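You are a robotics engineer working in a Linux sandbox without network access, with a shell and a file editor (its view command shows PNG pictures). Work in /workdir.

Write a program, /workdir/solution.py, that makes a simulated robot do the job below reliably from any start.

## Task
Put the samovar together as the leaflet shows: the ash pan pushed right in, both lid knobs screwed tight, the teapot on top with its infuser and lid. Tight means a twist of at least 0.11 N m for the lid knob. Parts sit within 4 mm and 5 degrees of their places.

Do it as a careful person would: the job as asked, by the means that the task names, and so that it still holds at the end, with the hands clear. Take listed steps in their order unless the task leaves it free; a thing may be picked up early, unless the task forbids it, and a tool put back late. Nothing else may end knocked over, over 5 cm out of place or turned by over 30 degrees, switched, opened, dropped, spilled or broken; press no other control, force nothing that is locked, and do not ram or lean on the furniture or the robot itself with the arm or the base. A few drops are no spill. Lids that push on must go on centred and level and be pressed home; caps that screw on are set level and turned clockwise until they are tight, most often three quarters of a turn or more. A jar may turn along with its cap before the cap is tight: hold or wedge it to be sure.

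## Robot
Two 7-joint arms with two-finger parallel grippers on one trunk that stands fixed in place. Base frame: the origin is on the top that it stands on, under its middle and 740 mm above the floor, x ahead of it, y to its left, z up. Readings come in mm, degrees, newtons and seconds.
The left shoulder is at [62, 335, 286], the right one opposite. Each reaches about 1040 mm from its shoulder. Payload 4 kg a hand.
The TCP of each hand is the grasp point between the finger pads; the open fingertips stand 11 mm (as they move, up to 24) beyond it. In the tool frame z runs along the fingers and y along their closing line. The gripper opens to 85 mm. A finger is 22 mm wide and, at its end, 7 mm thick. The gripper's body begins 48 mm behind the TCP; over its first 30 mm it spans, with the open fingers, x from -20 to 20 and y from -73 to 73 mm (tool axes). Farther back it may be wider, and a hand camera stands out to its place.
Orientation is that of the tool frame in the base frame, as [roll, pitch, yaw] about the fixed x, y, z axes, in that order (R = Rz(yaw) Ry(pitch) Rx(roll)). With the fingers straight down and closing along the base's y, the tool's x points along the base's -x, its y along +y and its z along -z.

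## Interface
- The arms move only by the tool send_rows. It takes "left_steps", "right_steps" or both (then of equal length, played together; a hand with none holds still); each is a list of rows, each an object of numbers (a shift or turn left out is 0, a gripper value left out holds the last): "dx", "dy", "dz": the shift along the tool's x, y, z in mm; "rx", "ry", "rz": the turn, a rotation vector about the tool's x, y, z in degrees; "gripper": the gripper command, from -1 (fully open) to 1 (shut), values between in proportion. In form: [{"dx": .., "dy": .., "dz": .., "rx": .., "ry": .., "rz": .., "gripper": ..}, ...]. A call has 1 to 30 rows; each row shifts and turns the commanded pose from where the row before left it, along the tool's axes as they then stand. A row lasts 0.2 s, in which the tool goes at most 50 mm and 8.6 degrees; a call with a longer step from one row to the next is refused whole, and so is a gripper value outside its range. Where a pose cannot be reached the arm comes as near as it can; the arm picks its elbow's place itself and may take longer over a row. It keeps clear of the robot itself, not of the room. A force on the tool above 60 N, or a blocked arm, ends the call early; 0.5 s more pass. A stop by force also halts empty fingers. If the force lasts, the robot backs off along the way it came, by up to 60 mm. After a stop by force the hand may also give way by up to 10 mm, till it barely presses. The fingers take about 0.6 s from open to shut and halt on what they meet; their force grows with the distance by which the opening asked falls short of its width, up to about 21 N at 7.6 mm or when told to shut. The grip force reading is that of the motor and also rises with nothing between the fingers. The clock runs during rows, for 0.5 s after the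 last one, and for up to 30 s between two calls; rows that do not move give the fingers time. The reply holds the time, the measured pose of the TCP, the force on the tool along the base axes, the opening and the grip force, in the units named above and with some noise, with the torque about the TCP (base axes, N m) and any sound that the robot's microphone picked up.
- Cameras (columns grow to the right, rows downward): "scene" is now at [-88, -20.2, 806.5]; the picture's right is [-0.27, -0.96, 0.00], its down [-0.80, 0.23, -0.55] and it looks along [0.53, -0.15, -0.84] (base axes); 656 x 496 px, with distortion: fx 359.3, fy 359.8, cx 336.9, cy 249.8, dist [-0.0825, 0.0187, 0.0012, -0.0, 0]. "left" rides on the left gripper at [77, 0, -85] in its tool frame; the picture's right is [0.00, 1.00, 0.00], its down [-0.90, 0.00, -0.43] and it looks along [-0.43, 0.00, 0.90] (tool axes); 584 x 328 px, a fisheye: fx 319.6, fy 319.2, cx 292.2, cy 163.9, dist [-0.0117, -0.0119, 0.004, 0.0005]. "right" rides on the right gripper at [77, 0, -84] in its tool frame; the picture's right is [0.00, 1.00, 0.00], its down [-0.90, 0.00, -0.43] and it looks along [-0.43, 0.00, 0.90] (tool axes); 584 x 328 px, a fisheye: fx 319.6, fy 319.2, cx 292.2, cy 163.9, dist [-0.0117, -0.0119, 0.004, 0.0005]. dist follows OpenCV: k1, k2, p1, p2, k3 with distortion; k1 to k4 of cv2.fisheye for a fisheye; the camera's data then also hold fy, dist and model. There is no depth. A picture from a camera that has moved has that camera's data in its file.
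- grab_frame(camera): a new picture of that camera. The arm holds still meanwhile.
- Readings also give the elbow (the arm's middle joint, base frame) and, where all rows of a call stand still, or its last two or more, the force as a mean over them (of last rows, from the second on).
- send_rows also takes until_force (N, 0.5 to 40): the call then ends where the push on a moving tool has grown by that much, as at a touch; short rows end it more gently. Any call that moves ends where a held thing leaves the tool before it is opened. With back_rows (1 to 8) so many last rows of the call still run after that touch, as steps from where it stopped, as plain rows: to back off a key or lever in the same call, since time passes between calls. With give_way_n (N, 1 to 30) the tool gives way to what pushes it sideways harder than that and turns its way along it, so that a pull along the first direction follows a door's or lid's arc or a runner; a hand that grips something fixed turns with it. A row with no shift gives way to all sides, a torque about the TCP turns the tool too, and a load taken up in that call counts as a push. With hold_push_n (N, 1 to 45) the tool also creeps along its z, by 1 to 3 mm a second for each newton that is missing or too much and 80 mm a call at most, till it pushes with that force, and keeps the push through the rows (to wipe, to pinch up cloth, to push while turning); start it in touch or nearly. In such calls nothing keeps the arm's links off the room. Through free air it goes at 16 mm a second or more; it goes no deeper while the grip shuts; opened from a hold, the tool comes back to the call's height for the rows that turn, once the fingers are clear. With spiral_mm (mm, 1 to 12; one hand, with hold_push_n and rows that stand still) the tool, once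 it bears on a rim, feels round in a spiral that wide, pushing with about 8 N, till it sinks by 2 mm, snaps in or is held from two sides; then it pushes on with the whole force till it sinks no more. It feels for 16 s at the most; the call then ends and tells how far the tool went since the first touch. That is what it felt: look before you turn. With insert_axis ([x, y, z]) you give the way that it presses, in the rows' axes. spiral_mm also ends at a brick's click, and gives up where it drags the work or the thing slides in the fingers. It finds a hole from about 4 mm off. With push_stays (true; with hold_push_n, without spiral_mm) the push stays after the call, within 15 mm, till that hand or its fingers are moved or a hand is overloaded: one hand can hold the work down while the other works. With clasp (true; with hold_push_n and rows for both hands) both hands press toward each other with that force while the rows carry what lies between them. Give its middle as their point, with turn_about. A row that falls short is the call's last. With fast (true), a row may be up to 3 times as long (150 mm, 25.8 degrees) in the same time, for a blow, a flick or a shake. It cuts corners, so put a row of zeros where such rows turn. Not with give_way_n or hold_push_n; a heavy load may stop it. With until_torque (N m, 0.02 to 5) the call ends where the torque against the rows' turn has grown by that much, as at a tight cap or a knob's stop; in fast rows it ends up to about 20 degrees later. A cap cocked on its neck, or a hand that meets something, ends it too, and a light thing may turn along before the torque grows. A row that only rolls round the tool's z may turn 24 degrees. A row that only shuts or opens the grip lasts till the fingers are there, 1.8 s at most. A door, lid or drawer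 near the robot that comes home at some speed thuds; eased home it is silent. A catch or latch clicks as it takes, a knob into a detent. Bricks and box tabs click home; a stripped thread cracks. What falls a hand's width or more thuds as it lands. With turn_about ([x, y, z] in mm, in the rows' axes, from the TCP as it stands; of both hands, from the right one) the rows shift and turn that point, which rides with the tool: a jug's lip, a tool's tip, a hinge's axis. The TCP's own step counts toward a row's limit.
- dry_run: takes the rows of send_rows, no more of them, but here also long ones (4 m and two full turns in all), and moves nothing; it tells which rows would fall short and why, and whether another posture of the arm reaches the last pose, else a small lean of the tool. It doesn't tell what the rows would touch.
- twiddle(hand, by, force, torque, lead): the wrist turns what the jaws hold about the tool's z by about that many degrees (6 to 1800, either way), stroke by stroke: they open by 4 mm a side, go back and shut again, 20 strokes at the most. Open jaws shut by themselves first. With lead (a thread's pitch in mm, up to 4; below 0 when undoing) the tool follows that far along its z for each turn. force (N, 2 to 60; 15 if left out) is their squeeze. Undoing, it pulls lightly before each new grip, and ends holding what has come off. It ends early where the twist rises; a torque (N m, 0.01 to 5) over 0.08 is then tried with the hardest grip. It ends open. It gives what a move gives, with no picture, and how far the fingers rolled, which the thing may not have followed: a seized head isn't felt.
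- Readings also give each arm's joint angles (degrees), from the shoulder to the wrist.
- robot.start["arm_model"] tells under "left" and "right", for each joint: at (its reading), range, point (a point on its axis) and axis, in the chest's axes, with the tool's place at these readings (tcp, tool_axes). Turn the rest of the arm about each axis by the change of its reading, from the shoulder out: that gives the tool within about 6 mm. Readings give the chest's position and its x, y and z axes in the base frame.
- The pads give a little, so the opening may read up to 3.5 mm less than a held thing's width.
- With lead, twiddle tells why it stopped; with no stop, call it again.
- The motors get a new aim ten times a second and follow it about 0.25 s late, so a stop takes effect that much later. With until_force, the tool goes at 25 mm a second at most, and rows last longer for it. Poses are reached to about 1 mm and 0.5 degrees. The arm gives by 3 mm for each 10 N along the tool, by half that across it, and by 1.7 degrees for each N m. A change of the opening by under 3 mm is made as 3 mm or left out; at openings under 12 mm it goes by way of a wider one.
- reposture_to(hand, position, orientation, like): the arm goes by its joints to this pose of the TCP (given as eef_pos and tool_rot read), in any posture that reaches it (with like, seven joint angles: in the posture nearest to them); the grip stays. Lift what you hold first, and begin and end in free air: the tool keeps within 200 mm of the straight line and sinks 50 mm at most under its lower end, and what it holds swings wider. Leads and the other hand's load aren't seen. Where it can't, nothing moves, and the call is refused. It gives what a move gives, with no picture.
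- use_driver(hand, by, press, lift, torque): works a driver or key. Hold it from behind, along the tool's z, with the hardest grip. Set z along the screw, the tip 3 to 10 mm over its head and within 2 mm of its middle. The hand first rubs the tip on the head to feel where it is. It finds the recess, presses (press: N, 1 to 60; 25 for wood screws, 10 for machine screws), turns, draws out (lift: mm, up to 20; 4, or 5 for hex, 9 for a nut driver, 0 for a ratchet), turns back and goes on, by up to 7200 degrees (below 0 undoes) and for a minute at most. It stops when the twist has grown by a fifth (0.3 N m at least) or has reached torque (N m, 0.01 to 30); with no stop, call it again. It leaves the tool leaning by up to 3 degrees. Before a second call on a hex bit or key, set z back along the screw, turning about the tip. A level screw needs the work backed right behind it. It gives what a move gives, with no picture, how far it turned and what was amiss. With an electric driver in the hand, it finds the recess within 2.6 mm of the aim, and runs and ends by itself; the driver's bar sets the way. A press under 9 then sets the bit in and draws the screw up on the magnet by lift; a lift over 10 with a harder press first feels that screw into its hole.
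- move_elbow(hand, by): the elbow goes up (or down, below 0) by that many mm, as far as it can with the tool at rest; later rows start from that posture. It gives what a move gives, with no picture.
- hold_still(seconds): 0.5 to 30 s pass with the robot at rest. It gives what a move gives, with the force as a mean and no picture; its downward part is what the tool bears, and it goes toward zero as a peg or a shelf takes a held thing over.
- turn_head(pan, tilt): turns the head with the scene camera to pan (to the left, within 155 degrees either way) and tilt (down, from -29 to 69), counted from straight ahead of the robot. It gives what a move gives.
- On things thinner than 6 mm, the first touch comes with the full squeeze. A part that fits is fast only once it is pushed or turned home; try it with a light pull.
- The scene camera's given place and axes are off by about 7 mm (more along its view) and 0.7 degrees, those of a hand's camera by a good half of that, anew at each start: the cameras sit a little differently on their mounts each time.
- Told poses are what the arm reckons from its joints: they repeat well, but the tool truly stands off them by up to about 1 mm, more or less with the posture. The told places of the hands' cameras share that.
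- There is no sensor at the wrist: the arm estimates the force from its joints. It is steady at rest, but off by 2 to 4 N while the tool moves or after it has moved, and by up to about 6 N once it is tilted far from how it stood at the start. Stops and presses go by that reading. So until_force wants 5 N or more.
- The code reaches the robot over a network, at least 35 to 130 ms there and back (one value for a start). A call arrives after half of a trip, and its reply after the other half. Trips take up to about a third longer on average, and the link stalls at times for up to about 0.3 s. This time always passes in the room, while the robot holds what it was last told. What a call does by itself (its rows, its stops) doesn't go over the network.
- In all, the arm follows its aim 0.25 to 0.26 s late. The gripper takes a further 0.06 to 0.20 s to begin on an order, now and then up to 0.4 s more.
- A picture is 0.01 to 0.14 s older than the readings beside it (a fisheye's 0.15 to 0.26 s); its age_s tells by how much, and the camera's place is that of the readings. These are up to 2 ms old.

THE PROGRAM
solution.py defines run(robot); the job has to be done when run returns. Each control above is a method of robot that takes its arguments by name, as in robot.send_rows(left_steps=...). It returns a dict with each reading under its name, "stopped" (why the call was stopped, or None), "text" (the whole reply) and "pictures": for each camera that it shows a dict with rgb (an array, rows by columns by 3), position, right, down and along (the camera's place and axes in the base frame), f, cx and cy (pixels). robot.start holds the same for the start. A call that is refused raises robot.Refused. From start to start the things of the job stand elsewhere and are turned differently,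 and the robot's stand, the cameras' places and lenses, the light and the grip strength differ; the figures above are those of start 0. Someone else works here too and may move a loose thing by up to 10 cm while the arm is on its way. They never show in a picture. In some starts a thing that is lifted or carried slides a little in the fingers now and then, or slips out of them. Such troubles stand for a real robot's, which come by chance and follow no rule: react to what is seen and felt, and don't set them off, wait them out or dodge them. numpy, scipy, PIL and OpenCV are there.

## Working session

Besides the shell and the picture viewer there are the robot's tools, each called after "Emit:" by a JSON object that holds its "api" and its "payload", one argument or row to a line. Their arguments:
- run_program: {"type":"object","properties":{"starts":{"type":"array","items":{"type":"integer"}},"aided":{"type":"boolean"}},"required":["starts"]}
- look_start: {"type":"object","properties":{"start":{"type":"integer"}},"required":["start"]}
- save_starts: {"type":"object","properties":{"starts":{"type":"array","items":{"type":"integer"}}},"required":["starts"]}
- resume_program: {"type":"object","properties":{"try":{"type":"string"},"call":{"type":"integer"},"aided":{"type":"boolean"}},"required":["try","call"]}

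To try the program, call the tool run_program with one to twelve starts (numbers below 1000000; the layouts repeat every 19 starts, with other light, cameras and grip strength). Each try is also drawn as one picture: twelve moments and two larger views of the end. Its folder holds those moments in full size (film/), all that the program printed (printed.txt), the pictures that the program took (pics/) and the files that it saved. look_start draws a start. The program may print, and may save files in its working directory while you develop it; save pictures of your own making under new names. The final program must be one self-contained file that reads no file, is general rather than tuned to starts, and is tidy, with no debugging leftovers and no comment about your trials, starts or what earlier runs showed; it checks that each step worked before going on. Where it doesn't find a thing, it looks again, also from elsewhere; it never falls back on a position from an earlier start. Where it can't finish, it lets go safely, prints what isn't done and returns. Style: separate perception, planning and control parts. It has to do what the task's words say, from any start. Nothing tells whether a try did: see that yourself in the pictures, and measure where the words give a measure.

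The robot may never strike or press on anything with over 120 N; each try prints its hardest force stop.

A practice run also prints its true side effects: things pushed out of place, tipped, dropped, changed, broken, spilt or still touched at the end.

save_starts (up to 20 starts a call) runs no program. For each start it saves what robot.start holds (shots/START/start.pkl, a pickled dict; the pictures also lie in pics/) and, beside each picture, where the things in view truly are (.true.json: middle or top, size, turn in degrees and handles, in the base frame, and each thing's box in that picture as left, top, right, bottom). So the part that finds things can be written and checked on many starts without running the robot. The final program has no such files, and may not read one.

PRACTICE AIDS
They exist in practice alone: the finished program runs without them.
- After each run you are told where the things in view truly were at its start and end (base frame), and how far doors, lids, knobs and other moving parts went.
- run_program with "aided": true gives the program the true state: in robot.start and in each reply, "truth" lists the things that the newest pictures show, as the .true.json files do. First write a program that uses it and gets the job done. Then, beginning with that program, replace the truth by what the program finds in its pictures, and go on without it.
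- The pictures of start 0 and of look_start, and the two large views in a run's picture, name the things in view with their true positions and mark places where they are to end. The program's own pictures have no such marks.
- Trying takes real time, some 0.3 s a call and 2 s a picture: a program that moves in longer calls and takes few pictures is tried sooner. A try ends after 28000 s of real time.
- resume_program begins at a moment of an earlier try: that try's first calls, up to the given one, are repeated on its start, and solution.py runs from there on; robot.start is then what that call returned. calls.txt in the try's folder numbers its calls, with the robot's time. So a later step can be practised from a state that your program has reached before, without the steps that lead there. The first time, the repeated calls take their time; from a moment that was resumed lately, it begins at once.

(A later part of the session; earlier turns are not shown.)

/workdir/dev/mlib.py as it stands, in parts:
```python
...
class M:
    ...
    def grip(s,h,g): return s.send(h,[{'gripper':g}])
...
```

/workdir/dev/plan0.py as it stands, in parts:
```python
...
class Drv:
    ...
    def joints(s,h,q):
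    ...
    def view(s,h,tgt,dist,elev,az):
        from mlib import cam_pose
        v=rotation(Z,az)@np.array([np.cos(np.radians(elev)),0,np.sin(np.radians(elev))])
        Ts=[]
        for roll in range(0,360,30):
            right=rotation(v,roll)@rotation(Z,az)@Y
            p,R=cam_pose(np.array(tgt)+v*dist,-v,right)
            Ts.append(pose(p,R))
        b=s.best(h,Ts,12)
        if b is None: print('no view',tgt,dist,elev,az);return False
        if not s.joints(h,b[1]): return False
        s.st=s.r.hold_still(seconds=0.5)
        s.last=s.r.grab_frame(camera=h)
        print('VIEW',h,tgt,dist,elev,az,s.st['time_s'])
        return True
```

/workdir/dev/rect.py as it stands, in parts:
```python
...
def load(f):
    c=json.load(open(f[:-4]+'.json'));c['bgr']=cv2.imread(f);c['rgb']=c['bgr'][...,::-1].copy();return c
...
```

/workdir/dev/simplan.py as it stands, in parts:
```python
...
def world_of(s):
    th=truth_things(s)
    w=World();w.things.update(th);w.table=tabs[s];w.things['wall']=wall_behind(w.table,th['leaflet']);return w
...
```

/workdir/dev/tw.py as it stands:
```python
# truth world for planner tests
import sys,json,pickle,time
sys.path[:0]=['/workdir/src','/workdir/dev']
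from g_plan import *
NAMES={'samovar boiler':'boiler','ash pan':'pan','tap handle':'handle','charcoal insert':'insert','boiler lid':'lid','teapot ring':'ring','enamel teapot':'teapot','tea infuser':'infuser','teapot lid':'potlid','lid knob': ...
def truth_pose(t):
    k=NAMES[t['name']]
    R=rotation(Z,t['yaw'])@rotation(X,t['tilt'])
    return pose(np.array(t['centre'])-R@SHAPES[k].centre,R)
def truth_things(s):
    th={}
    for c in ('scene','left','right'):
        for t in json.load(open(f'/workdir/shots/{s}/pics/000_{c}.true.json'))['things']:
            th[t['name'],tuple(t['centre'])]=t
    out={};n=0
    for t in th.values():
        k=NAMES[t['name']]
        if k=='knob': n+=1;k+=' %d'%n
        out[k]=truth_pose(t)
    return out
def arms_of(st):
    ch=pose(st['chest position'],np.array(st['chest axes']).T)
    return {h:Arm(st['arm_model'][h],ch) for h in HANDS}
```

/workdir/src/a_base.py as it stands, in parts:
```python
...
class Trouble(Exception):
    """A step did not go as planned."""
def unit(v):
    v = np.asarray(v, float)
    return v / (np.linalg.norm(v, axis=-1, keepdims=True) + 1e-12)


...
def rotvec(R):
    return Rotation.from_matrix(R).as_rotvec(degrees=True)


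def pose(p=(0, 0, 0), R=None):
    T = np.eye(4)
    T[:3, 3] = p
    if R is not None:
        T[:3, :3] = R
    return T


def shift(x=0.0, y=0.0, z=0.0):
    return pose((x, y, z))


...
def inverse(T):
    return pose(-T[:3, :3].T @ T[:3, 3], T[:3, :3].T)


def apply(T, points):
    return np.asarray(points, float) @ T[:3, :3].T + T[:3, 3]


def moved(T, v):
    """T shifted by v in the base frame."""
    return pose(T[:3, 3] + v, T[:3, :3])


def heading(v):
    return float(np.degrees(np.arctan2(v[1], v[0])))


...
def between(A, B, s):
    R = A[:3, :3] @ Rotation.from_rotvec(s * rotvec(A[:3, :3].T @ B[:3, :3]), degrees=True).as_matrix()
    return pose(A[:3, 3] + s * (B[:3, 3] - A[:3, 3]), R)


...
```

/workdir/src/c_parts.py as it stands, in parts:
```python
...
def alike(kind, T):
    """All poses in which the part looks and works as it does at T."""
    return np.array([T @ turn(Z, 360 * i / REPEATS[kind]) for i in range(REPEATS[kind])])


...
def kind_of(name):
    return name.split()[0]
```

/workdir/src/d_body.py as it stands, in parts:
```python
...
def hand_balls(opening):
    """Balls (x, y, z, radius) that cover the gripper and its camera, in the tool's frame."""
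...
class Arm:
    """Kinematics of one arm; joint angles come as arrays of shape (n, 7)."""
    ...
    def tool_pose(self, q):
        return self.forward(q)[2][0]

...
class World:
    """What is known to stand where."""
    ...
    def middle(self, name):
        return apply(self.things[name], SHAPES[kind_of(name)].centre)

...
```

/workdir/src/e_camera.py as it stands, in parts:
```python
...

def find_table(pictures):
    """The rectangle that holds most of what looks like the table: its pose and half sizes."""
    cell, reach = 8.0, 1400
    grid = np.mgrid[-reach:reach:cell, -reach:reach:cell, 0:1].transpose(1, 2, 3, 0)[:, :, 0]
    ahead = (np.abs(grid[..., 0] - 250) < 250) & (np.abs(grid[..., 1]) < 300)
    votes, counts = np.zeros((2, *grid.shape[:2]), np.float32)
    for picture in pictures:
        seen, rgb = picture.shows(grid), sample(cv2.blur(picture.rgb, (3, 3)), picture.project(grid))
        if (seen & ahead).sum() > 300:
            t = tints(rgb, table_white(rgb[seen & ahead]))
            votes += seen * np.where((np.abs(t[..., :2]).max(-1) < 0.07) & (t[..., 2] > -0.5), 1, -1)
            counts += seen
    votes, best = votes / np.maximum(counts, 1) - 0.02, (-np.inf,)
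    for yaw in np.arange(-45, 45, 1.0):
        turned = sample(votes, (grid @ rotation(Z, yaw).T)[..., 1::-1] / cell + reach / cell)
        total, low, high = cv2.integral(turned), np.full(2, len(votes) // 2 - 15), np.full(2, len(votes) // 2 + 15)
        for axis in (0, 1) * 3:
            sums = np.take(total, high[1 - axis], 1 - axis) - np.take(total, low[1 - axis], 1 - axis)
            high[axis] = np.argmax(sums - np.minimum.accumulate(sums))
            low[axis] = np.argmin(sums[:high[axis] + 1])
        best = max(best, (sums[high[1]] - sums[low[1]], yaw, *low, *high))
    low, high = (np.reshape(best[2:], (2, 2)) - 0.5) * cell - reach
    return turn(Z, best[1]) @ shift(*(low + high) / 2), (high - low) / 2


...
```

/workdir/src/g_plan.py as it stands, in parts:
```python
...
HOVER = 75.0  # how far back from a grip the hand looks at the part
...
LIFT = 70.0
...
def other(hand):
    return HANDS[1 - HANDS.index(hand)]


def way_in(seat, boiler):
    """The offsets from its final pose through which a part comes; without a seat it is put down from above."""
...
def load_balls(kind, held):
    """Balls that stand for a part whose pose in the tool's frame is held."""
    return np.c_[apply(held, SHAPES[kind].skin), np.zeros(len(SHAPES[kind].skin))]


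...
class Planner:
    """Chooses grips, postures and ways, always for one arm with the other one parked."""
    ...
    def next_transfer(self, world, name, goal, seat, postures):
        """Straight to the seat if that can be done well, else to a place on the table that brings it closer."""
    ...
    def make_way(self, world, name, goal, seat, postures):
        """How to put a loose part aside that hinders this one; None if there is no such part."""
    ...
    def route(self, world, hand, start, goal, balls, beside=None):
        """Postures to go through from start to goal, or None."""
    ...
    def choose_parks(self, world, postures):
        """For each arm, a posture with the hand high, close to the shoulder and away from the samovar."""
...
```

```bash
cd /workdir
cat > src/h_control.py <<'E'
from g_plan import *  # DEV
from e_camera import *  # DEV

# ======================================================================================
# Control
# ======================================================================================


class Rig:
    """The robot's controls, with poses as matrices."""

    def __init__(self, robot):
        self.robot, self.reading = robot, robot.start
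        chest = pose(self.reading["chest position"], np.array(self.reading["chest axes"]).T)
        self.arms = {hand: Arm(self.reading["arm_model"][hand], chest) for hand in HANDS}

    def call(self, control, **arguments):
        """Runs a control and returns why it stopped early, if it did."""
        try:
            self.reading = getattr(self.robot, control)(**arguments)
        except self.robot.Refused as refusal:
            raise Trouble(f"{control} was refused: {refusal}")
        return self.reading["stopped"]

    def posture(self, hand):
        return np.array(self.reading[f"{hand}_joint angles"], float)

    def postures(self):
        return {hand: self.posture(hand) for hand in HANDS}

    def tool(self, hand):
        R = Rotation.from_euler("xyz", self.reading[f"{hand}_tool_rot"], degrees=True).as_matrix()
        return pose(self.reading[f"{hand}_eef_pos"], R)

    def opening(self, hand):
        return self.reading[f"{hand}_opening"]

    def force(self, hand):
        return np.array(self.reading[f"{hand}_contact_force"], float)

    def rows(self, hand, rows, **options):
        return self.call("send_rows", **{f"{hand}_steps": rows}, **options)

    def open_to(self, hand, opening):
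        self.rows(hand, [{"gripper": float(np.clip(1 - opening / 42.5, -1, 1))}])

    def line(self, hand, target, step=20.0, **options):
        """Moves the tool straight to a pose, by about that many mm a row."""
        start = self.tool(hand)
        distance, angle = gap(start, target)
        count = int(np.clip(np.ceil(max(distance / step, angle / 4)), 1, 30))
        poses = [between(start, target, i / count) for i in range(count + 1)]
        moves = [inverse(a) @ b for a, b in zip(poses, poses[1:])]
        rows = [dict(zip(("dx", "dy", "dz", "rx", "ry", "rz"), map(float, [*m[:3, 3], *rotvec(m[:3, :3])]))) for m in moves]
        return self.rows(hand, rows, **options)

    def swing_to(self, hand, q):
        """Goes to a posture by the joints."""
        T = self.arms[hand].tool_pose(q)
        angles = Rotation.from_matrix(T[:3, :3]).as_euler("xyz", degrees=True)
        return self.call("reposture_to", hand=hand, position=T[:3, 3].tolist(), orientation=angles.tolist(), like=q.tolist())

    def frame(self, camera):
        return self.robot.grab_frame(camera=camera)["pictures"][camera]
E
cat > dev/exp1.py <<'E'
# aided mechanics experiment
from tw import *
from h_control import *
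import warnings;warnings.simplefilter('ignore')
np.set_printoptions(suppress=True,linewidth=200,precision=2)
class Exp:
    def __init__(s,robot,start):
        s.rig=r=Rig(robot);s.robot=robot;s.P=Planner(r.arms);s.w=World();s.log=[]
        from simplan import world_of
        s.w=world_of(start%19);s.update(robot.start);s.P.choose_parks(s.w,r.postures());s.held=None
    def update(s,rep):
        s.truth={}
        for t in rep.get('truth',[]):
            k=NAMES.get(t['name'])
            if k is None: continue
            if k=='knob':
                k=min(('knob 1','knob 2'),key=lambda n:np.linalg.norm(s.mid(n)-t['centre']))
            s.truth[k]=t
            if k in s.w.things: s.w.things[k]=truth_pose(t)
    def mid(s,n):
        return s.w.middle(n) if n in s.w.things else s.rig.tool(s.held[0])[:3,3]
    def look(s,h,tag,name=None):
        rep=s.robot.grab_frame(camera=h);s.update(rep)
        s.log.append(dict(tag=tag,name=name,cam=h,data=rep['pictures'][h],truth=rep.get('truth'),q=s.rig.postures(),op={k:s.rig.opening(k) for k in HANDS},tool=s.rig.tool(h) if h!='scene' else None,things=dict(s.w.things),held=s.held))
        pickle.dump(s.log,open('log.pkl','wb'))
        if name: 
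            t=s.truth.get(name);print('    look',tag,name,t and (t['centre'],t['yaw'],t['tilt']),end=' ')
            if t: print('in boiler',(inverse(s.w.things['boiler'])@truth_pose(t))[:3,3],'boiler',s.w.things['boiler'][:2,3],round(heading(s.w.things['boiler'][:3,0])))
            else: print()
    def say(s,tag,h,tgt=None):
        r=s.rig;T=r.tool(h)
        print('   ',tag,'t%.0f'%r.reading['time_s'],'op',r.opening(h),'F',r.force(h),'' if tgt is None else ('err',T[:3,3]-tgt[:3,3],rotvec(T[:3,:3]@tgt[:3,:3].T)),'q',r.posture(h).round(),r.reading['stopped'] or '',{k:v for k,v in r.reading.items() if 'sound' in k or 'heard' in k})
    def travel(s,h,q,balls):
        r=s.rig;o=other(h)
        path=s.P.route(s.w,h,r.posture(h),q,balls,r.posture(o))
        if path is None: raise Trouble('no route')
        for b in path:
            a=r.posture(h)
            for x in np.linspace(a,b,int(np.abs(a-b).max()/70)+2)[1:]:
                st=r.swing_to(h,x)
                if st or np.abs(r.posture(h)-x).max()>5: print('    swing',st,x.round(),(r.posture(h)-x).round())
                if st: raise Trouble(st)
    def take(s,t):
        r=s.rig;h=t.hand;o=other(h);n=t.name;k=kind_of(n)
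        if np.abs(r.posture(o)-s.P.parks[o]).max()>8: s.travel(o,s.P.parks[o],hand_balls(r.opening(o)))
        r.open_to(h,t.grip.spread);s.travel(h,t.pick.q,hand_balls(t.grip.spread));s.say('hover',h,t.pick.T@shift(z=-HOVER))
        for back in (22,0):
            s.look(h,'pick',n)
            T=min(alike(k,s.w.things[n])@t.grip.T,key=lambda T:gap(T,t.pick.T)[1])
            if REPEATS[k]==ROUND and s.w.things[n][2,2]>.9: T=pose(s.w.things[n][:3,3],(t.pick.T@inverse(t.grip.T))[:3,:3])@t.grip.T
            if gap(T,t.pick.T)[0]>8: print('    MOVED');r.line(h,t.pick.T@shift(z=-HOVER));return False
            r.line(h,T@shift(z=-back),until_force=8);s.say('down',h,T@shift(z=-back))
        r.open_to(h,0);s.say('shut',h,T)
        s.held=(h,n,inverse(r.tool(h))@T@inverse(t.grip.T));s.look(h,'shut',n);del s.w.things[n]
        r.line(h,moved(r.tool(h),LIFT*Z));s.say('lift',h);s.look(h,'lift',n)
        return True
    def inhand(s):
        h,n,H=s.held;t=s.truth.get(n)
        if t: print('    inhand err',apply(inverse(s.rig.tool(h)),t['centre'])-apply(H,SHAPES[kind_of(n)].centre),'tilt',t['tilt'])
    def put(s,t,seat):
        r=s.rig;h,n,H=s.held;k=kind_of(n)
        s.travel(h,t.place.q,np.vstack([hand_balls(t.grip.width),load_balls(k,H)]));s.look(h,'place',n);s.inhand()
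        G=t.place.T@inverse(t.grip.T)
        if seat:
            B=s.w.things['boiler'];G[:3,3]=apply(B,seat.place)
            if k=='knob': G[:2,3]=min((apply(s.w.things['lid'],(x,0,0))[:2] for x in (-STUD,STUD)),key=lambda p:np.linalg.norm(p-G[:2,3]))
        T=G@inverse(H);way=way_in(seat,s.w.things['boiler']);d=unit(way[-1]-way[-2]);depth=seat.depth if seat else 0
        for o in way[1:-1]: r.line(h,moved(T,o))
        r.line(h,moved(T,-d*(depth+5)));s.say('entry',h,moved(T,-d*(depth+5)));s.look(h,'entry',n);s.inhand()
        r.line(h,moved(T,d*3),step=4,until_force=7);s.say('in',h,T)
        r.call('hold_still',seconds=0.5);s.say('rest',h,T);s.look(h,'in',n)
        short=(T[:3,3]-r.tool(h)[:3,3])@d
        if seat and short>3 and k!='knob':
            r.rows(h,[{}]*3,hold_push_n=12,spiral_mm=4,insert_axis=(r.tool(h)[:3,:3].T@d).tolist());s.say('spiral',h,T);print(r.reading['text'][-600:]);s.look(h,'in2',n)
        if k in ('pan','lid') and seat:
            r.line(h,moved(r.tool(h),d*8),step=2,until_force=20);s.say('press',h,T);s.look(h,'press',n)
        if k=='knob' and seat:
            for i in range(3):
                r.call('twiddle',hand=h,by=900,torque=0.16,lead=1.0,force=20);s.say('twiddle',h,T);print({k:v for k,v in r.reading.items() if not k.startswith(('left','right','chest','text','pictures','truth','head'))});s.look(h,'tw',n)
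                if r.reading['stopped']: break
        r.open_to(h,t.grip.spread);s.w.things[n]=r.tool(h)@H;s.held=None
        r.line(h,r.tool(h)@shift(z=-30),step=10);s.look(h,'done',n)
        r.line(h,r.tool(h)@shift(z=30-HOVER));s.look(h,'done',n);s.say('back',h)
    def go(s,seats):
        for seat in seats:
            for k in range(5):
                goal=s.w.things['boiler']@pose(seat.place);q=s.rig.postures()
                t=s.P.next_transfer(s.w,seat.name,goal,seat,q) or s.P.make_way(s.w,seat.name,goal,seat,q)
                if t is None: print('NO PLAN',seat.name);break
                print(t.name,t.hand,'seat' if t.seated else 'table','lean',t.grip.lean,'cost',round(t.cost),t.pick.q.round(),t.place.q.round())
                if not s.take(t): continue
                s.put(t,seat if t.seated else None)
                if t.seated: break
            s.w.fitted.append(seat.name)
E
cat > solution.py <<'E'
import sys
sys.path[:0]=['/workdir/dev','/workdir/src']
def run(robot):
    import exp1
    e=exp1.Exp(robot,4)
    e.go(exp1.SEATS)
E
```

```text
(no output)
```

Emit:
{"api": "run_program", "payload": {
  "starts": [4],
  "aided": true
}}

```text
start 4: the program ran to its end; ended at 651 s after 466 calls; force stops 0; side effects: none; picture: runs/008_start4/film.png
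truly, at the start (base frame, mm): samovar boiler middle [325.0, 202.0, 90.0], turned 46.0 degrees; ash pan middle [580.0, 89.0, 14.0], turned -125.0 degrees; tap handle middle [220.0, -15.0, 24.0], turned -149.0 degrees; charcoal insert middle [514.0, -49.0, 51.0], turned -23.0 degrees; boiler lid middle [138.0, -122.0, 16.0], turned 56.0 degrees; teapot ring middle [714.0, 192.0, 16.0], turned 125.0 degrees; enamel teapot middle [638.0, 438.0, 36.0], turned 88.0 degrees; tea infuser middle [504.0, 315.0, 26.0], turned 94.0 degrees; teapot lid middle [812.0, 306.0, 16.0], turned 21.0 degrees; lid knob middle [352.0, 1.0, 27.0], turned -95.0 degrees; lid knob middle [443.0, -16.0, 11.0], turned 41.0 degrees; small parts block middle [349.0, -13.0, 15.0], turned 45.0 degrees; samovar leaflet middle [398.0, 598.0, 133.0], turned 51.0 degrees
truly, at the end (base frame, mm): samovar boiler middle [278.0, 247.0, 90.0], turned 45.0 degrees; ash pan middle [403.0, 186.0, 14.0], turned 44.0 degrees; tap handle middle [223.0, 192.0, 90.0], turned -135.0 degrees; boiler lid middle [310.0, 277.0, 170.0], turned 45.0 degrees; teapot ring middle [307.0, 276.0, 200.0], turned 119.0 degrees; enamel teapot middle [307.0, 276.0, 246.0], turned 45.0 degrees; tea infuser middle [308.0, 277.0, 268.0], turned 90.0 degrees; teapot lid middle [308.0, 276.0, 303.0], turned 16.0 degrees; lid knob middle [194.0, 261.0, 11.0], turned -40.0 degrees; lid knob middle [175.0, -129.0, 11.0], turned 90.0 degrees
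 [ 12. -20.   1. 114.  -1.  71.   4.]
    hover t631 op 28.4 F [-0.4 -1.5  1.5] ('err', array([-0.29, -0.57, -0.08]), array([-0.02, -0.1 , -0.1 ])) q [ 1. 56.  0. 53. -3. 56. 10.]  {}
    look pick potlid ([812.0, 306.0, 16.0], 21.0, 0) in boiler [ 377.15 -335.88    5.05] boiler [307.81 276.81] 45
    down t634 op 28.4 F [-1.4 -1.1  2. ] ('err', array([-0.04,  0.38, -0.09]), array([-0.02, -0.1 , -0.1 ])) q [ 1. 62.  0. 51. -3. 52. 10.]  {}
    look pick potlid ([812.0, 306.0, 16.0], 21.0, 0) in boiler [ 377.15 -335.88    5.05] boiler [307.81 276.81] 45
    down t636 op 28.4 F [-2.   0.   2.2] ('err', array([ 0.44, -0.43,  0.16]), array([-0. , -0. ,  0.4])) q [ 1. 64.  0. 49. -3. 52.  9.]  {}
    shut t636 op 14.8 F [-1.5 -0.1  2.9] ('err', array([ 0.44, -0.43,  0.46]), array([-0.02, -0.1 ,  0.3 ])) q [ 1. 64.  0. 49. -3. 52.  9.]  {}
    look shut potlid ([812.0, 306.0, 16.0], 21.0, 0) in boiler [ 377.15 -335.88    5.05] boiler [307.81 276.81] 45
    lift t638 op 14.8 F [-1.5 -1.   0.7]  q [ 1. 60.  1. 45. -3. 60.  9.]  {}
    look lift potlid ([812.0, 306.0, 85.0], 21.0, 0) in boiler [ 377.15 -335.88   74.05] boiler [307.81 276.81] 45
    look place potlid ([307.0, 277.0, 332.0], 15.0, 0) in boiler [ -0.44   0.71 321.05] boiler [307.81 276.81] 45
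    inhand err [ 0.36 -0.05  0.4 ] tilt 0
    entry t644 op 14.8 F [-0.6 -0.5  0.4] ('err', array([ 0.82,  0.09, -0.55]), array([ 0.44, -0.22, -0.07])) q [ 11. -20.  -0. 118.  -1.  67.   4.]  {}
    look entry potlid ([309.0, 277.0, 312.0], 15.0, 0) in boiler [  0.97  -0.71 301.05] boiler [307.81 276.81] 45
    inhand err [0.24 0.03 0.18] tilt 0
    in t646 op 14.8 F [-1.  -0.4  1.4] ('err', array([ 1.02, -0.51,  1.75]), array([-0.1 , -0.39, -0.1 ])) q [ 11. -20.   0. 120.  -1.  65.   4.] stopped in row 4 (left hand): the force on the tool changed by as much as was asked; the commanded pose now lies on the row's line, as far along as the tool got {}
    rest t648 op 14.8 F [-1.3 -0.1  1.7] ('err', array([ 0.02, -0.91,  2.15]), array([-0.19,  0.05, -0.15])) q [ 11. -20.   0. 119.  -1.  65.   5.]  {}
    look in potlid ([308.0, 276.0, 303.0], 15.0, 0) in boiler [ -0.44  -0.71 292.05] boiler [307.81 276.81] 45
    look done potlid ([308.0, 276.0, 303.0], 16.0, 0) in boiler [ -0.44  -0.71 292.05] boiler [307.81 276.81] 45
    look done potlid ([308.0, 276.0, 303.0], 16.0, 0) in boiler [ -0.44  -0.71 292.05] boiler [307.81 276.81] 45
    back t651 op 28.8 F [-1.3 -1.   0.6]  q [ 11. -23.   1. 108.  -1.  80.   5.]  {}
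```

```bash
cd /workdir; cut -c1-230 runs/008_start4/printed.txt | grep -v "look pick\|down t\|hover t\|look lift\|look shut" | sed 's/; the commanded pose now.*//; s/stopped in row/STOP/; s/the force on the tool changed by as much as was asked/force/' | head -120
```

```text
pan right seat lean -15 cost 47 [56. 57. 12. 56.  6. 67. 94.] [ 39.  52.  -0.  65. -16.  66. -76.]
    swing None [-11.  -1.  11.  92.  15.  84. 103.] [25. -1. 24.  1.  1.  0. -0.]
    swing None [-50.   0.   0.  85.   0.  85.  90.] [29. -1. 29.  1.  1. -0. -1.]
    shut t22 op 14.0 F [-0.1  0.9 -0.3] ('err', array([ 0.04,  0.24, -0.15]), array([ 0.1 , -0.19,  0.05])) q [54. 62. 10. 58.  7. 59. 92.]  {}
    lift t24 op 14.0 F [ 0.3  0.1 -1.9]  q [53. 57.  9. 55.  8. 67. 94.]  {}
    look place pan ([451.0, 139.0, 82.0], 46.0, 4) in boiler [   0.04 -143.56   71.73] boiler [354.29 232.33] 46
    inhand err [2.16 0.31 2.17] tilt 4
    entry t38 op 14.0 F [ 0.7 -0.3 -0.9] ('err', array([-0.5 , -0.21, -0.5 ]), array([-0.14,  0.13,  0.05])) q [ 39.  57.   0.  67. -17.  60. -74.]  {}
    look entry pan ([446.0, 142.0, 22.0], 46.0, 4) in boiler [  -1.27 -137.88   11.73] boiler [354.29 232.33] 46
    inhand err [1.72 0.67 2.23] tilt 4
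    in t39 op 14.0 F [-0.8  0.6 -1.9] ('err', array([ 43.72, -42.84,  -0.  ]), array([ 0.07, -0.21, -0.05])) q [ 40.  57.   0.  68. -18.  59. -74.] STOP 5 (right hand): the force on the tool changed by as much as was ask
    rest t40 op 14.0 F [-0.7  0.6 -2. ] ('err', array([ 43.92, -42.94,  -0.1 ]), array([ 0.  , -0.28, -0.05])) q [ 40.  57.   0.  67. -18.  59. -74.]  {}
    look in pan ([442.0, 147.0, 22.0], 46.0, 4) in boiler [  -0.48 -132.95   11.73] boiler [353.29 233.33] 46
    spiral t50 op 14.0 F [ 5.5 -4.4  1.5] ('err', array([ 2.12, -2.94,  6.  ]), array([-3.06, -3.58, -0.27])) q [ 49.  55.   3.  68. -16.  57. -83.]  {}
334.0, 707.0]
right_eef_pos: [429.8, 158.2, 47.6]
right_tool_rot: [-179.9, 10.4, -44.2]
right_contact_force: [5.5, -4.4, 1.5]
right_mean force: [5.12, -4.15, -0.01]
right_wrist_torque: [0.18, 0.14, 0.11]
right_opening: 14.0
right_grasp_force: 28.6
right_joint angles: [49.1, 55.2, 3.2, 68.4, -15.5, 57.0, -82.9]
right_elbow: [289.9, -72.0, 525.9]
right joints allow a turn about the tool's z of: [110.0, -300.0]
the right tool went since the first touch: [-40.5, 38.4, 6.1]
chest position: [0.1, 0.2, 285.8]
chest axes: [[1.0, 0.0, 0.0], [0.0, 1.0, 0.0], [0.0, 0.0, 1.0]]
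head pan, tilt: [11.6, 60.9]
    look in2 pan ([402.0, 186.0, 26.0], 46.0, 6) in boiler [   0.27 -130.33   15.41] boiler [314.29 270.33] 46
    press t51 op 14.0 F [ 4.6 -4.   1.5] ('err', array([-3.38,  2.86,  5.5 ]), array([-2.99, -3.51, -0.17])) q [ 50.  55.   3.  68. -16.  57. -84.]  {}
    look press pan ([396.0, 192.0, 26.0], 46.0, 6) in boiler [   0.27 -130.33   15.41] boiler [308.29 276.33] 46
    look done pan ([403.0, 186.0, 14.0], 44.0, 0) in boiler [   0.46 -141.02    4.4 ] boiler [308.29 276.33] 46
    look done pan ([403.0, 186.0, 14.0], 44.0, 0) in boiler [   0.46 -141.02    4.4 ] boiler [308.29 276.33] 46
    back t55 op 28.1 F [ 0.7  1.1 -0.6]  q [ 49.  50.   4.  65. -15.  65. -84.]  {}
handle right seat lean 0 cost 22 [ 63.  21.   0. 119.  -0.  40. -32.] [ 72.  39.  -0.  78.   0.  63. -26.]
    swing None [-50.   0.   0.  85.   0.  85.  90.] [29. -1. 29.  1.  1. -0. -1.]
    shut t68 op 30.1 F [-0.4  0.6  0.3] ('err', array([ 0.1 , -0.3 ,  0.18]), array([ 0.07, -0.31, -0.1 ])) q [ 62.  31.  -1. 123.   2.  25. -34.]  {}
    lift t69 op 30.1 F [-0.4  0.7 -0.4]  q [ 62.  22.  -2. 119.   1.  39. -34.]  {}
    look place handle ([225.0, 190.0, 132.0], -134.0, 1) in boiler [-119.96   -0.46  113.05] boiler [308.29 276.33] 46
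    inhand err [-0.29  0.49  0.3 ] tilt 1
    entry t74 op 30.1 F [ 0.7  1.3 -1. ] ('err', array([ 0.29, -0.35,  0.95]), array([ 0.  , -0.14,  0.1 ])) q [ 72.  40.  -2.  80.   2.  60. -28.]  {}
    look entry handle ([225.0, 189.0, 114.0], -134.0, 0) in boiler [-120.68   -0.75   95.05] boiler [308.29 276.33] 46
    inhand err [-0.69  0.25  0.2 ] tilt 0
    in t76 op 30.1 F [0.5 0.7 0.4] ('err', array([-0.11,  0.25,  1.85]), array([ 0.  , -0.14,  0.1 ])) q [ 72.  42.  -2.  81.   2.  57. -28.] STOP 8 (right hand): force; th
    rest t77 op 30.1 F [0.3 0.6 0.1] ('err', array([-0.11,  0.25,  1.85]), array([ 0.  , -0.14,  0.1 ])) q [ 72.  42.  -2.  81.   2.  57. -28.]  {}
    look in handle ([225.0, 190.0, 90.0], -134.0, 0) in boiler [-119.96   -0.06   71.05] boiler [308.29 276.33] 46
    look done handle ([225.0, 190.0, 90.0], -134.0, 0) in boiler [-119.96   -0.06   71.05] boiler [308.29 276.33] 46
    look done handle ([225.0, 190.0, 90.0], -134.0, 0) in boiler [-119.96   -0.06   71.05] boiler [308.29 276.33] 46
    back t81 op 42.8 F [-0.4  0.6 -0.9]  q [ 71.  37.  -2.  75.   2.  68. -28.]  {}
insert left seat lean 0 cost 28 [40. 44. -0. 63.  0. 73. 88.] [ 13.  -7.   1. 111.   0.  76.  92.]
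    swing None [-20.   0.   0.  85.   0.  85.  90.] [ 9. -0.  9.  0. -0.  0. -0.]
    shut t100 op 43.6 F [-2.1  0.2  0.4] ('err', array([-0.12, -0.07,  0.83]), array([-0.06, -0.08, -0.3 ])) q [38. 48. -3. 69.  2. 63. 87.]  {}
    lift t101 op 43.6 F [-1.4 -0.4 -0.7]  q [39. 44. -2. 64.  2. 73. 88.]  {}
    look place insert ([309.0, 276.0, 251.0], 1.0, 0) in boiler [  0.39  -0.72 204.35] boiler [308.29 276.33] 46
    inhand err [ 0.18 -0.11 -0.1 ] tilt 0
    entry t107 op 43.6 F [-0.6 -0.3  0.7] ('err', array([-0.81, -0.02,  0.25]), array([-0.1 ,  0.02, -0.2 ])) q [ 13.  -6.   1. 114.   0.  72.  92.]  {}
    look entry insert ([308.0, 276.0, 232.0], 1.0, 0) in boiler [ -0.3   -0.   185.35] boiler [308.29 276.33] 46
    inhand err [-0.02 -0.47  0.3 ] tilt 0
    in t113 op 43.6 F [-2.3  0.5  2.7] ('err', array([-0.21, -0.02,  4.05]), array([-0.1 ,  0.02, -0.2 ])) q [ 13.   0.   1. 127.  -0.  52.  93.] STOP 25 (left hand): force
    rest t114 op 43.6 F [-2.   0.3  2.3] ('err', array([-0.21, -0.02,  4.05]), array([-0.1 ,  0.02, -0.2 ])) q [ 13.   0.   1. 127.  -0.  52.  93.]  {}
    look in insert ([308.0, 276.0, 141.0], 1.0, 0) in boiler [-0.3  -0.   94.35] boiler [308.29 276.33] 46
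    spiral t122 op 43.6 F [-2.5 -1.1  1.4] ('err', array([-0.21,  2.38,  2.95]), array([-0.46, -0.2 ,  1.  ])) q [ 12.   0.   2. 127.  -0.  52.  93.] STOP 3 (left hand): it sank and bears again, or is held from two sides
.2, -0.6]
right_mean force: [0.14, -0.2, -0.63]
right_wrist_torque: [0.23, 0.1, 0.01]
right_opening: 42.8
right_grasp_force: 0.0
right_joint angles: [-11.3, -0.1, 8.8, 85.0, -0.1, 85.3, 89.7]
right_elbow: [59.8, -335.0, 707.0]
left joints allow a turn about the tool's z of: [80.0, -260.0]
the left tool went since the first touch: [0.0, 2.6, -0.9]
chest position: [0.1, 0.2, 285.8]
chest axes: [[1.0, 0.0, 0.0], [0.0, 1.0, 0.0], [0.0, 0.0, 1.0]]
head pan, tilt: [11.6, 60.9]
STOP 3 (left hand): it sank and bears again, or is held from two sides; the commanded pose is now the measured one
    look in2 insert ([308.0, 278.0, 141.0], 2.0, 1) in boiler [ 1.71  1.38 94.36] boiler [307.81 276.81] 45
    look done insert ([308.0, 278.0, 141.0], 2.0, 0) in boiler [ 1.1   0.73 94.35] boiler [307.81 276.81] 45
    look done insert ([308.0, 278.0, 141.0], 2.0, 0) in boiler [ 1.1   0.73 94.35] boiler [307.81 276.81] 45
    back t125 op 59.2 F [-0.8 -0.4 -0.3]  q [ 12.  -6.   2. 117.  -0.  68.  92.]  {}
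lid left seat lean 0 cost 16 [ 80.  33.  -0. 100.   0.  47.  59.] [ 13.  -2.   1. 123.   0.  59. 138.]
    swing None [-20.   0.   0.  85.   0.  85.  90.] [ 9. -0.  9.  0. -0.  0. -0.]
    shut t137 op 54.0 F [-0.2 -0.1  2.4] ('err', array([0.2 , 0.3 , 0.14]), array([-0.13,  0.15,  0.1 ])) q [ 78.  41.  -2. 104.   2.  35.  57.]  {}
    lift t139 op 54.0 F [-1.6 -0.7 -3. ]  q [ 78.  34.  -3. 100.   2.  46.  57.]  {}
    look place lid ([309.0, 277.0, 214.0], 45.0, 0) in boiler [  0.97  -0.71 202.55] boiler [307.81 276.81] 45
    inhand err [-1.21 -0.54  0.2 ] tilt 0
    entry t146 op 54.0 F [-0.9  0.1 -1.3] ('err', array([-0.47, -0.37,  0.35]), array([ 0.14, -0.04, -0.2 ])) q [ 14.  -1.   2. 126.   0.  55. 138.]  {}
    look entry lid ([309.0, 277.0, 195.0], 45.0, 0) in boiler [  0.97  -0.71 183.55] boiler [307.81 276.81] 45
    inhand err [-1.67 -0.38 -0.1 ] tilt 0
    in t148 op 54.0 F [-0.1  0.2 -2. ] ('err', array([ 0.33, -0.27,  2.75]), array([ 0.14, -0.04,  0.3 ])) q [ 14.   2.   2. 128.  -0.  50. 138.] STOP 8 (left hand): force;
    rest t150 op 54.0 F [-0.1  0.2 -2. ] ('err', array([ 0.43, -0.27,  2.95]), array([ 0.05, -0.09,  0.3 ])) q [ 14.   2.   2. 128.  -0.  50. 138.]  {}
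    look in lid ([310.0, 277.0, 170.0], 45.0, 0) in boiler [  1.68  -1.41 158.55] boiler [307.81 276.81] 45
    press t151 op 54.0 F [-0.3 -0.3 -1.7] ('err', array([ 0.83, -0.37,  2.65]), array([ 0.14, -0.04,  0.3 ])) q [ 14.   2.   2. 128.  -0.  50. 138.] STOP 4 (left hand): the force on the tool changed by as much as was ask
    look press lid ([310.0, 277.0, 170.0], 45.0, 0) in boiler [  1.68  -1.41 158.55] boiler [307.81 276.81] 45
    look done lid ([310.0, 277.0, 170.0], 45.0, 0) in boiler [  1.68  -1.41 158.55] boiler [307.81 276.81] 45
    look done lid ([310.0, 277.0, 170.0], 45.0, 0) in boiler [  1.68  -1.41 158.55] boiler [307.81 276.81] 45
    back t155 op 69.7 F [-0.1  0.1  0.2]  q [ 14.  -4.   2. 119.   0.  66. 138.]  {}
knob 1 right table lean 45 cost 64 [ 78.  40. -16. 124.  75.  58.  20.] [ 20.  52. -39. 104.  10.  75. 144.]
    swing None [-50.   0.   0.  85.   0.  85.  90.] [21. -0. 21.  0.  0.  0. -0.]
    shut t171 op 33.1 F [-0.7  1.2 -0.5] ('err', array([-0.29,  0.32,  0.46]), array([ 0.22,  0.08, -0.09])) q [ 72.  48. -11. 124.  88.  53.  12.]  {}
    lift t173 op 33.1 F [-0.9  1.3 -0.3]  q [ 70.  37. -14. 123.  78.  55.  26.]  {}
    look place knob 1 ([175.0, -125.0, 86.0], 30.0, 92) in boiler [-373.8  -174.38   90.77] boiler [307.81 276.81] 45
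    inhand err [-0.31  0.53  0.24] tilt 92
    entry t182 op 33.1 F [-0.9  0.5  1.8] ('err', array([-0.93,  0.14, -1.08]), array([ 0.  , -0.11,  0.15])) q [ 21.  60. -38. 104.  16.  68. 142.]  {}
    look entry knob 1 ([174.0, -125.0, 20.0], 30.0, 92) in boiler [-374.51 -173.67   24.77] boiler [307.81 276.81] 45
    inhand err [-0.09 -0.03  0.32] tilt 92
    in t183 op 33.1 F [-1.5 -0.4  2.7] ('err', array([ 0.17, -0.56, -1.98]), array([ 0.01,  0.01, -0.32])) q [ 21.  61. -38. 104.  16.  67. 142.]  {}
    rest t184 op 33.1 F [-1.5  0.   2.5] ('err', array([ 0.47, -0.16, -2.28]), array([ 0.06, -0.08, -0.32])) q [ 21.  61. -38. 104.  16.  67. 142.]  {}
    look in knob 1 ([176.0, -125.0, 14.0], 30.0, 92) in boiler [-373.09 -175.09   18.77] boiler [307.81 276.81] 45
    look done knob 1 ([174.0, -125.0, 11.0], 31.0, 90) in boiler [-374.78 -173.59   15.2 ] boiler [307.81 276.81] 45
    look done knob 1 ([174.0, -125.0, 11.0], 31.0, 90) in boiler [-374.78 -173.59   15.2 ] boiler [307.81 276.81] 45
    back t188 op 35.3 F [-1.9  0.1  1.4]  q [ 21.  58. -39.  94.  13.  80. 145.]  {}
knob 1 left table lean 60 cost 81 [ 71.  63.   0.  49.  -6.  98. -11.] [ 34.  69. -32.  69. -17.  85. 130.]
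    shut t205 op 21.6 F [-1.3  0.4  3.5] ('err', array([ 0.06, -0.77,  0.37]), array([-0.34, -0.41,  0.  ])) q [ 71.  62.  -1.  64.  -5.  83. -11.]  {}
    lift t207 op 21.6 F [-1.7  0.6  0.6]  q [ 71.  56.  -2.  62.  -5.  90. -12.]  {}
    look place knob 1 ([175.0, -125.0, 85.0], -79.0, 179) in boiler [-377.8  -190.37  105.6 ] boiler [307.81 276.81] 45
    inhand err [-0.85  0.02  0.26] tilt 179
    entry t218 op 21.6 F [-1.8  1.5  0.9] ('err', array([ 0.1 , -0.15, -0.77]), array([0.1 , 0.  , 0.15])) q [ 34.  76. -32.  66. -14.  81. 133.]  {}
    look entry knob 1 ([175.0, -125.0, 20.0], -79.0, 180) in boiler [-378.04 -190.21   40.6 ] boiler [307.81 276.81] 45
    inhand err [-0.5   0.18  0.4 ] tilt 180
```

View /workdir/runs/008_start4/film.png

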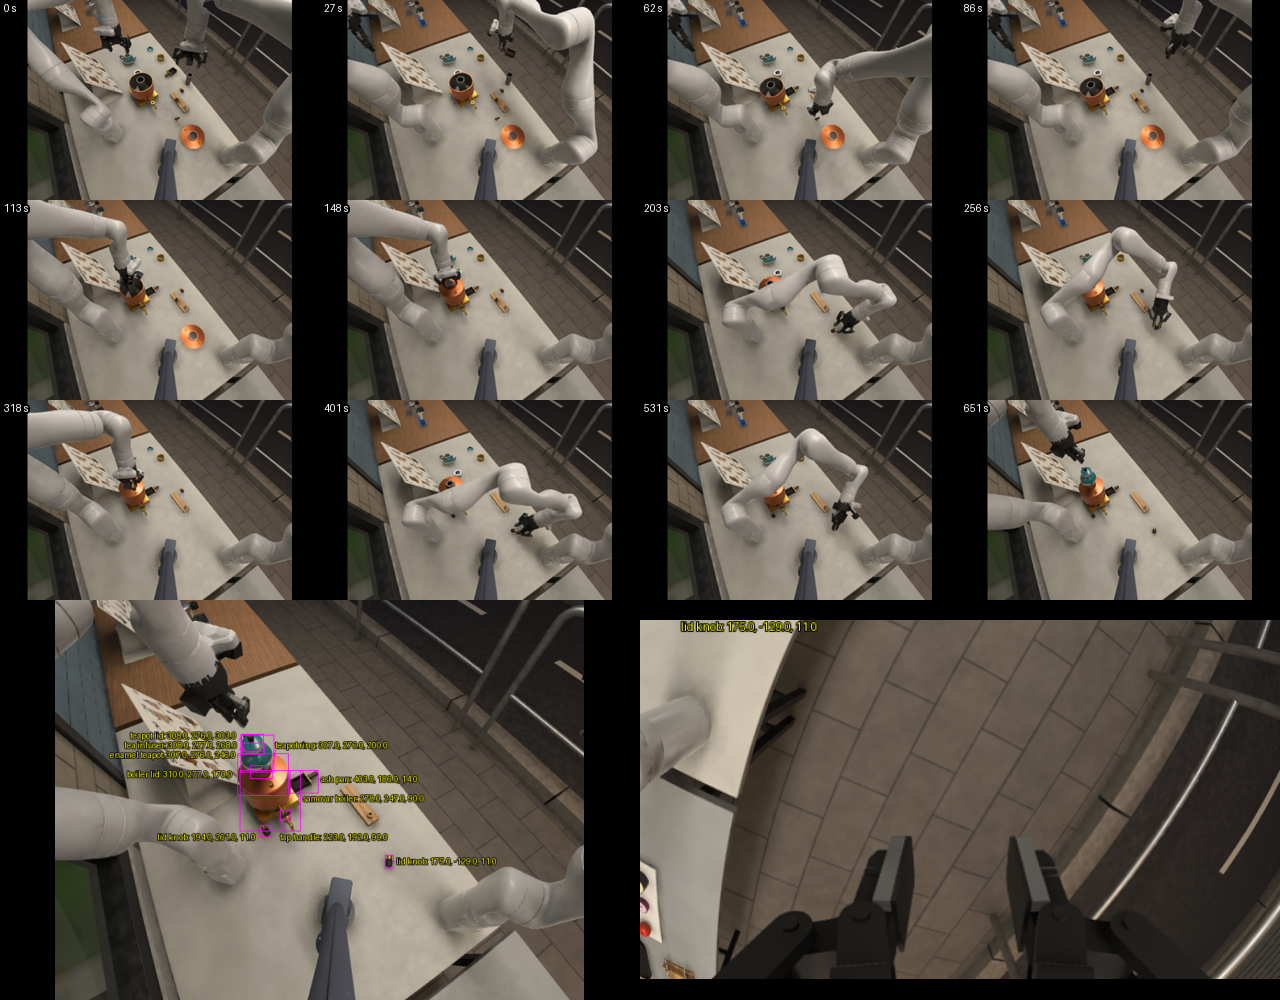

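```bash
cd /workdir; cut -c1-200 runs/008_start4/printed.txt | grep -v "down t\|hover t\|look lift\|look shut\|look pick\|look entry\|swing\|lift t\|back t\|entry t" | sed 's/; the commanded pose now.*//; s/stopped in row/STOP/; s/the force on the tool changed by as much as was asked/force/; s/boiler \[307.*//' | sed -n '100,400p' | awk '/^knob 1 left seat/,/^knob 2/ {print} /^ring/,0 {print}' | cut -c1-220 | head -70
python - <<'E'
import pickle,cv2,numpy as np
L=pickle.load(open('/workdir/runs/008_start4/log.pkl','rb'))
print(len(L),[(i,l['tag'],l['name']) for i,l in enumerate(L) if l['tag'] in('shut','tw')])
ix=[0,1,2,5,6,8]+[i for i,l in enumerate(L) if l['name']=='knob 1'][:3]+[i for i,l in enumerate(L) if l['tag']=='tw'][:1]+[len(L)-5,len(L)-1]
ims=[]
for i in ix:
    im=L[i]['data']['rgb'][...,::-1].copy();cv2.putText(im,f"{i} {L[i]['tag']} {L[i]['name']}",(3,14),0,.5,(0,255,255),1);ims.append(im)
cv2.imwrite('/workdir/pics/a.png',np.vstack([np.hstack(ims[i:i+3]) for i in range(0,12,3)]))
E
```

```text
knob 1 left seat lean 0 cost 15 [ 76.  34.  -0.  97.  -0.  49. 134.] [ 24.  -7.   1. 124.   0.  62. 141.]
    shut t312 op 21.2 F [-0.9  0.6  0.7] ('err', array([-0.  , -0.08,  0.12]), array([-0.07, -0.02, -0.09])) q [ 75.  42.  -2. 101.   2.  38. 133.]  {}
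    look place knob 1 ([269.0, 238.0, 218.0], -5.0, 178) in boiler [-54.45   0.37 238.59] 
    inhand err [-0.3  -0.39  6.76] tilt 178
    inhand err [ 0.34 -0.09  5.46] tilt 177
    in t320 op 15.7 F [-2.   1.4  0.8] ('err', array([ 0.24, -0.16, 20.36]), array([ 0.21, -0.2 , -0.31])) q [ 25.  -5.   2. 127.   0.  58. 142.] STOP 2 (left hand): the force on the tool ch
    rest t321 op 15.7 F [-1.9  1.2  0.1] ('err', array([ 0.24, -0.26, 20.36]), array([ 0.11, -0.23, -0.31])) q [ 25.  -5.   2. 127.   0.  58. 142.]  {}
    look in knob 1 ([271.0, 238.0, 203.0], -7.0, 176) in boiler [-52.58  -0.71 223.56] 
    twiddle t337 op 0.0 F [-1.9 -0.2  2.3] ('err', array([ 0.34, -0.36, 16.86]), array([ -0.6 ,   0.74, 179.68])) q [ 11.  -5. -11. 127.  -2.  58. -36.] the grip shut on nothing {'heard': 'thud'}
{'stopped': 'the grip shut on nothing', 'time_s': 337.2, 'heard': 'thud', 'fingers rolled': 0.0, 'strokes': 0}
    look tw knob 1 ([194.0, 261.0, 11.0], -40.0, 90) in boiler [-75.32  70.73  15.2 ] 
    look done knob 1 ([194.0, 261.0, 11.0], -40.0, 90) in boiler [-75.32  70.73  15.2 ] 
    look done knob 1 ([194.0, 261.0, 11.0], -40.0, 90) in boiler [-75.32  70.73  15.2 ] 
knob 2 right table lean 45 cost 59 [ 10.  57.   0.  77. -38.  77. -39.] [ 19.  47. -28. 109.  -2.  69. 150.]
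ring left seat lean 0 cost 12 [ 12.  60.  -0.  45.   0.  75. 133.] [ 13.  -3.   1. 122.   0.  61. 138.]
    shut t555 op 58.0 F [-0.8  0.   1.4] ('err', array([ 0.  , -0.3 ,  0.62]), array([ 0.06, -0.08, -0.3 ])) q [ 12.  65.  -0.  49.   1.  66. 133.]  {}
    look place ring ([308.0, 278.0, 229.0], 120.0, 0) in boiler [  0.97   0.71 217.25] 
    inhand err [-0.35 -0.1  -0.2 ] tilt 0
    inhand err [-0.79 -0.35  0.  ] tilt 0
    in t565 op 58.0 F [-2.   1.6  3. ] ('err', array([ 0.11, -0.32,  2.05]), array([0. , 0. , 0.2])) q [  9.  -0.  -3. 126.   0.  54. 138.] STOP 4 (left hand): the force on the tool changed 
    rest t566 op 58.0 F [-1.5  1.5  2.3] ('err', array([ 0.21, -0.32,  2.05]), array([0. , 0. , 0.2])) q [  9.  -0.  -3. 126.   0.  54. 138.]  {}
    look in ring ([309.0, 276.0, 200.0], 120.0, 0) in boiler [  0.26  -1.41 188.25] 
    look done ring ([309.0, 276.0, 200.0], 119.0, 0) in boiler [  0.26  -1.41 188.25] 
    look done ring ([309.0, 276.0, 200.0], 119.0, 0) in boiler [  0.26  -1.41 188.25] 
teapot left seat lean 0 cost 12 [-11.  45.   0.  67.  -0.  68. 103.] [ 13.  -7.   1. 111.   0.  77. 123.]
    shut t581 op 52.0 F [-0.6  0.5  2.6] ('err', array([-0.68,  0.78,  0.03]), array([ 0.19, -0.21,  0.3 ])) q [-12.  50.  -2.  72.   2.  58. 102.]  {}
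    look place teapot ([304.0, 273.0, 274.0], 44.0, 0) in boiler [ -1.47  -0.01 242.45] 
    inhand err [-0.16  0.74  0.31] tilt 0
    inhand err [-0.12  0.4   0.23] tilt 1
    in t590 op 52.0 F [-1.1 -0.2 -1.1] ('err', array([0.45, 0.06, 1.15]), array([0.42, 0.  , 0.  ])) q [ 12.  -6.  -0. 115.   0.  71. 122.] STOP 4 (left hand): the force on the tool changed 
    rest t591 op 52.0 F [-1.3 -0.5 -1.1] ('err', array([0.55, 0.06, 1.25]), array([0.42, 0.  , 0.  ])) q [ 12.  -6.   0. 115.   0.  71. 122.]  {}
    look in teapot ([306.0, 275.0, 247.0], 45.0, 0) in boiler [  1.36   0.06 215.45] 
    look done teapot ([306.0, 275.0, 246.0], 45.0, 0) in boiler [  1.36   0.06 214.45] 
    look done teapot ([306.0, 275.0, 246.0], 45.0, 0) in boiler [  1.36   0.06 214.45] 
infuser left seat lean 0 cost 18 [  2.  29.   0. 101.  -0.  49. 129.] [ 13.  -8.   1. 103.   0.  86. 123.]
    shut t606 op 50.4 F [-1.8  0.   0.9] ('err', array([0.1 , 0.  , 0.03]), array([-0.25, -0.44, -0.  ])) q [  2.  37.   0. 106.  -1.  37. 130.]  {}
    look place infuser ([308.0, 276.0, 331.0], 90.0, 1) in boiler [ -0.76  -0.4  310.05] 
    inhand err [-0.05 -0.83  0.6 ] tilt 1
    inhand err [-0.22  0.    0.2 ] tilt 1
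    in t617 op 50.4 F [-2.6  1.5  2.1] ('err', array([0.59, 0.09, 0.75]), array([0.14, 0.  , 0.2 ])) q [ 10.  -7.  -1. 113.  -0.  73. 123.] STOP 12 (left hand): the force on the tool changed
    rest t618 op 50.4 F [-2.7  1.5  1.9] ('err', array([0.59, 0.09, 0.75]), array([0.14, 0.  , 0.2 ])) q [ 10.  -7.  -1. 113.  -0.  73. 123.]  {}
    look in infuser ([309.0, 277.0, 268.0], 90.0, 1) in boiler [  0.66  -0.4  247.05] 
    look done infuser ([308.0, 277.0, 268.0], 90.0, 0) in boiler [  0.26   0.   247.05] 
    look done infuser ([308.0, 277.0, 268.0], 90.0, 0) in boiler [  0.26   0.   247.05] 
potlid left seat lean 15 cost 31 [ 1. 57. -0. 53. -2. 56. 10.] [ 12. -20.   1. 114.  -1.  71.   4.]
    shut t636 op 14.8 F [-1.5 -0.1  2.9] ('err', array([ 0.44, -0.43,  0.46]), array([-0.02, -0.1 ,  0.3 ])) q [ 1. 64.  0. 49. -3. 52.  9.]  {}
    look place potlid ([307.0, 277.0, 332.0], 15.0, 0) in boiler [ -0.44   0.71 321.05] 
    inhand err [ 0.36 -0.05  0.4 ] tilt 0
    inhand err [0.24 0.03 0.18] tilt 0
    in t646 op 14.8 F [-1.  -0.4  1.4] ('err', array([ 1.02, -0.51,  1.75]), array([-0.1 , -0.39, -0.1 ])) q [ 11. -20.   0. 120.  -1.  65.   4.] STOP 4 (left hand): the force on the tool ch
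    rest t648 op 14.8 F [-1.3 -0.1  1.7] ('err', array([ 0.02, -0.91,  2.15]), array([-0.19,  0.05, -0.15])) q [ 11. -20.   0. 119.  -1.  65.   5.]  {}
    look in potlid ([308.0, 276.0, 303.0], 15.0, 0) in boiler [ -0.44  -0.71 292.05] 
    look done potlid ([308.0, 276.0, 303.0], 16.0, 0) in boiler [ -0.44  -0.71 292.05] 
    look done potlid ([308.0, 276.0, 303.0], 16.0, 0) in boiler [ -0.44  -0.71 292.05] 
167 [(2, 'shut', 'pan'), (13, 'shut', 'handle'), (22, 'shut', 'insert'), (32, 'shut', 'lid'), (42, 'shut', 'knob 1'), (51, 'shut', 'knob 1'), (60, 'shut', 'knob 1'), (69, 'shut', 'knob 1'), (78, 'shut', 'knob 1'), (83, 'tw', 'knob 1'), (88, 'shut', 'knob 2'), (97, 'shut', 'knob 2'), (106, 'shut', 'knob 2'), (115, 'shut', 'knob 2'), (124, 'shut', 'knob 2'), (133, 'shut', 'ring'), (142, 'shut', 'teapot'), (151, 'shut', 'infuser'), (160, 'shut', 'potlid')]
```

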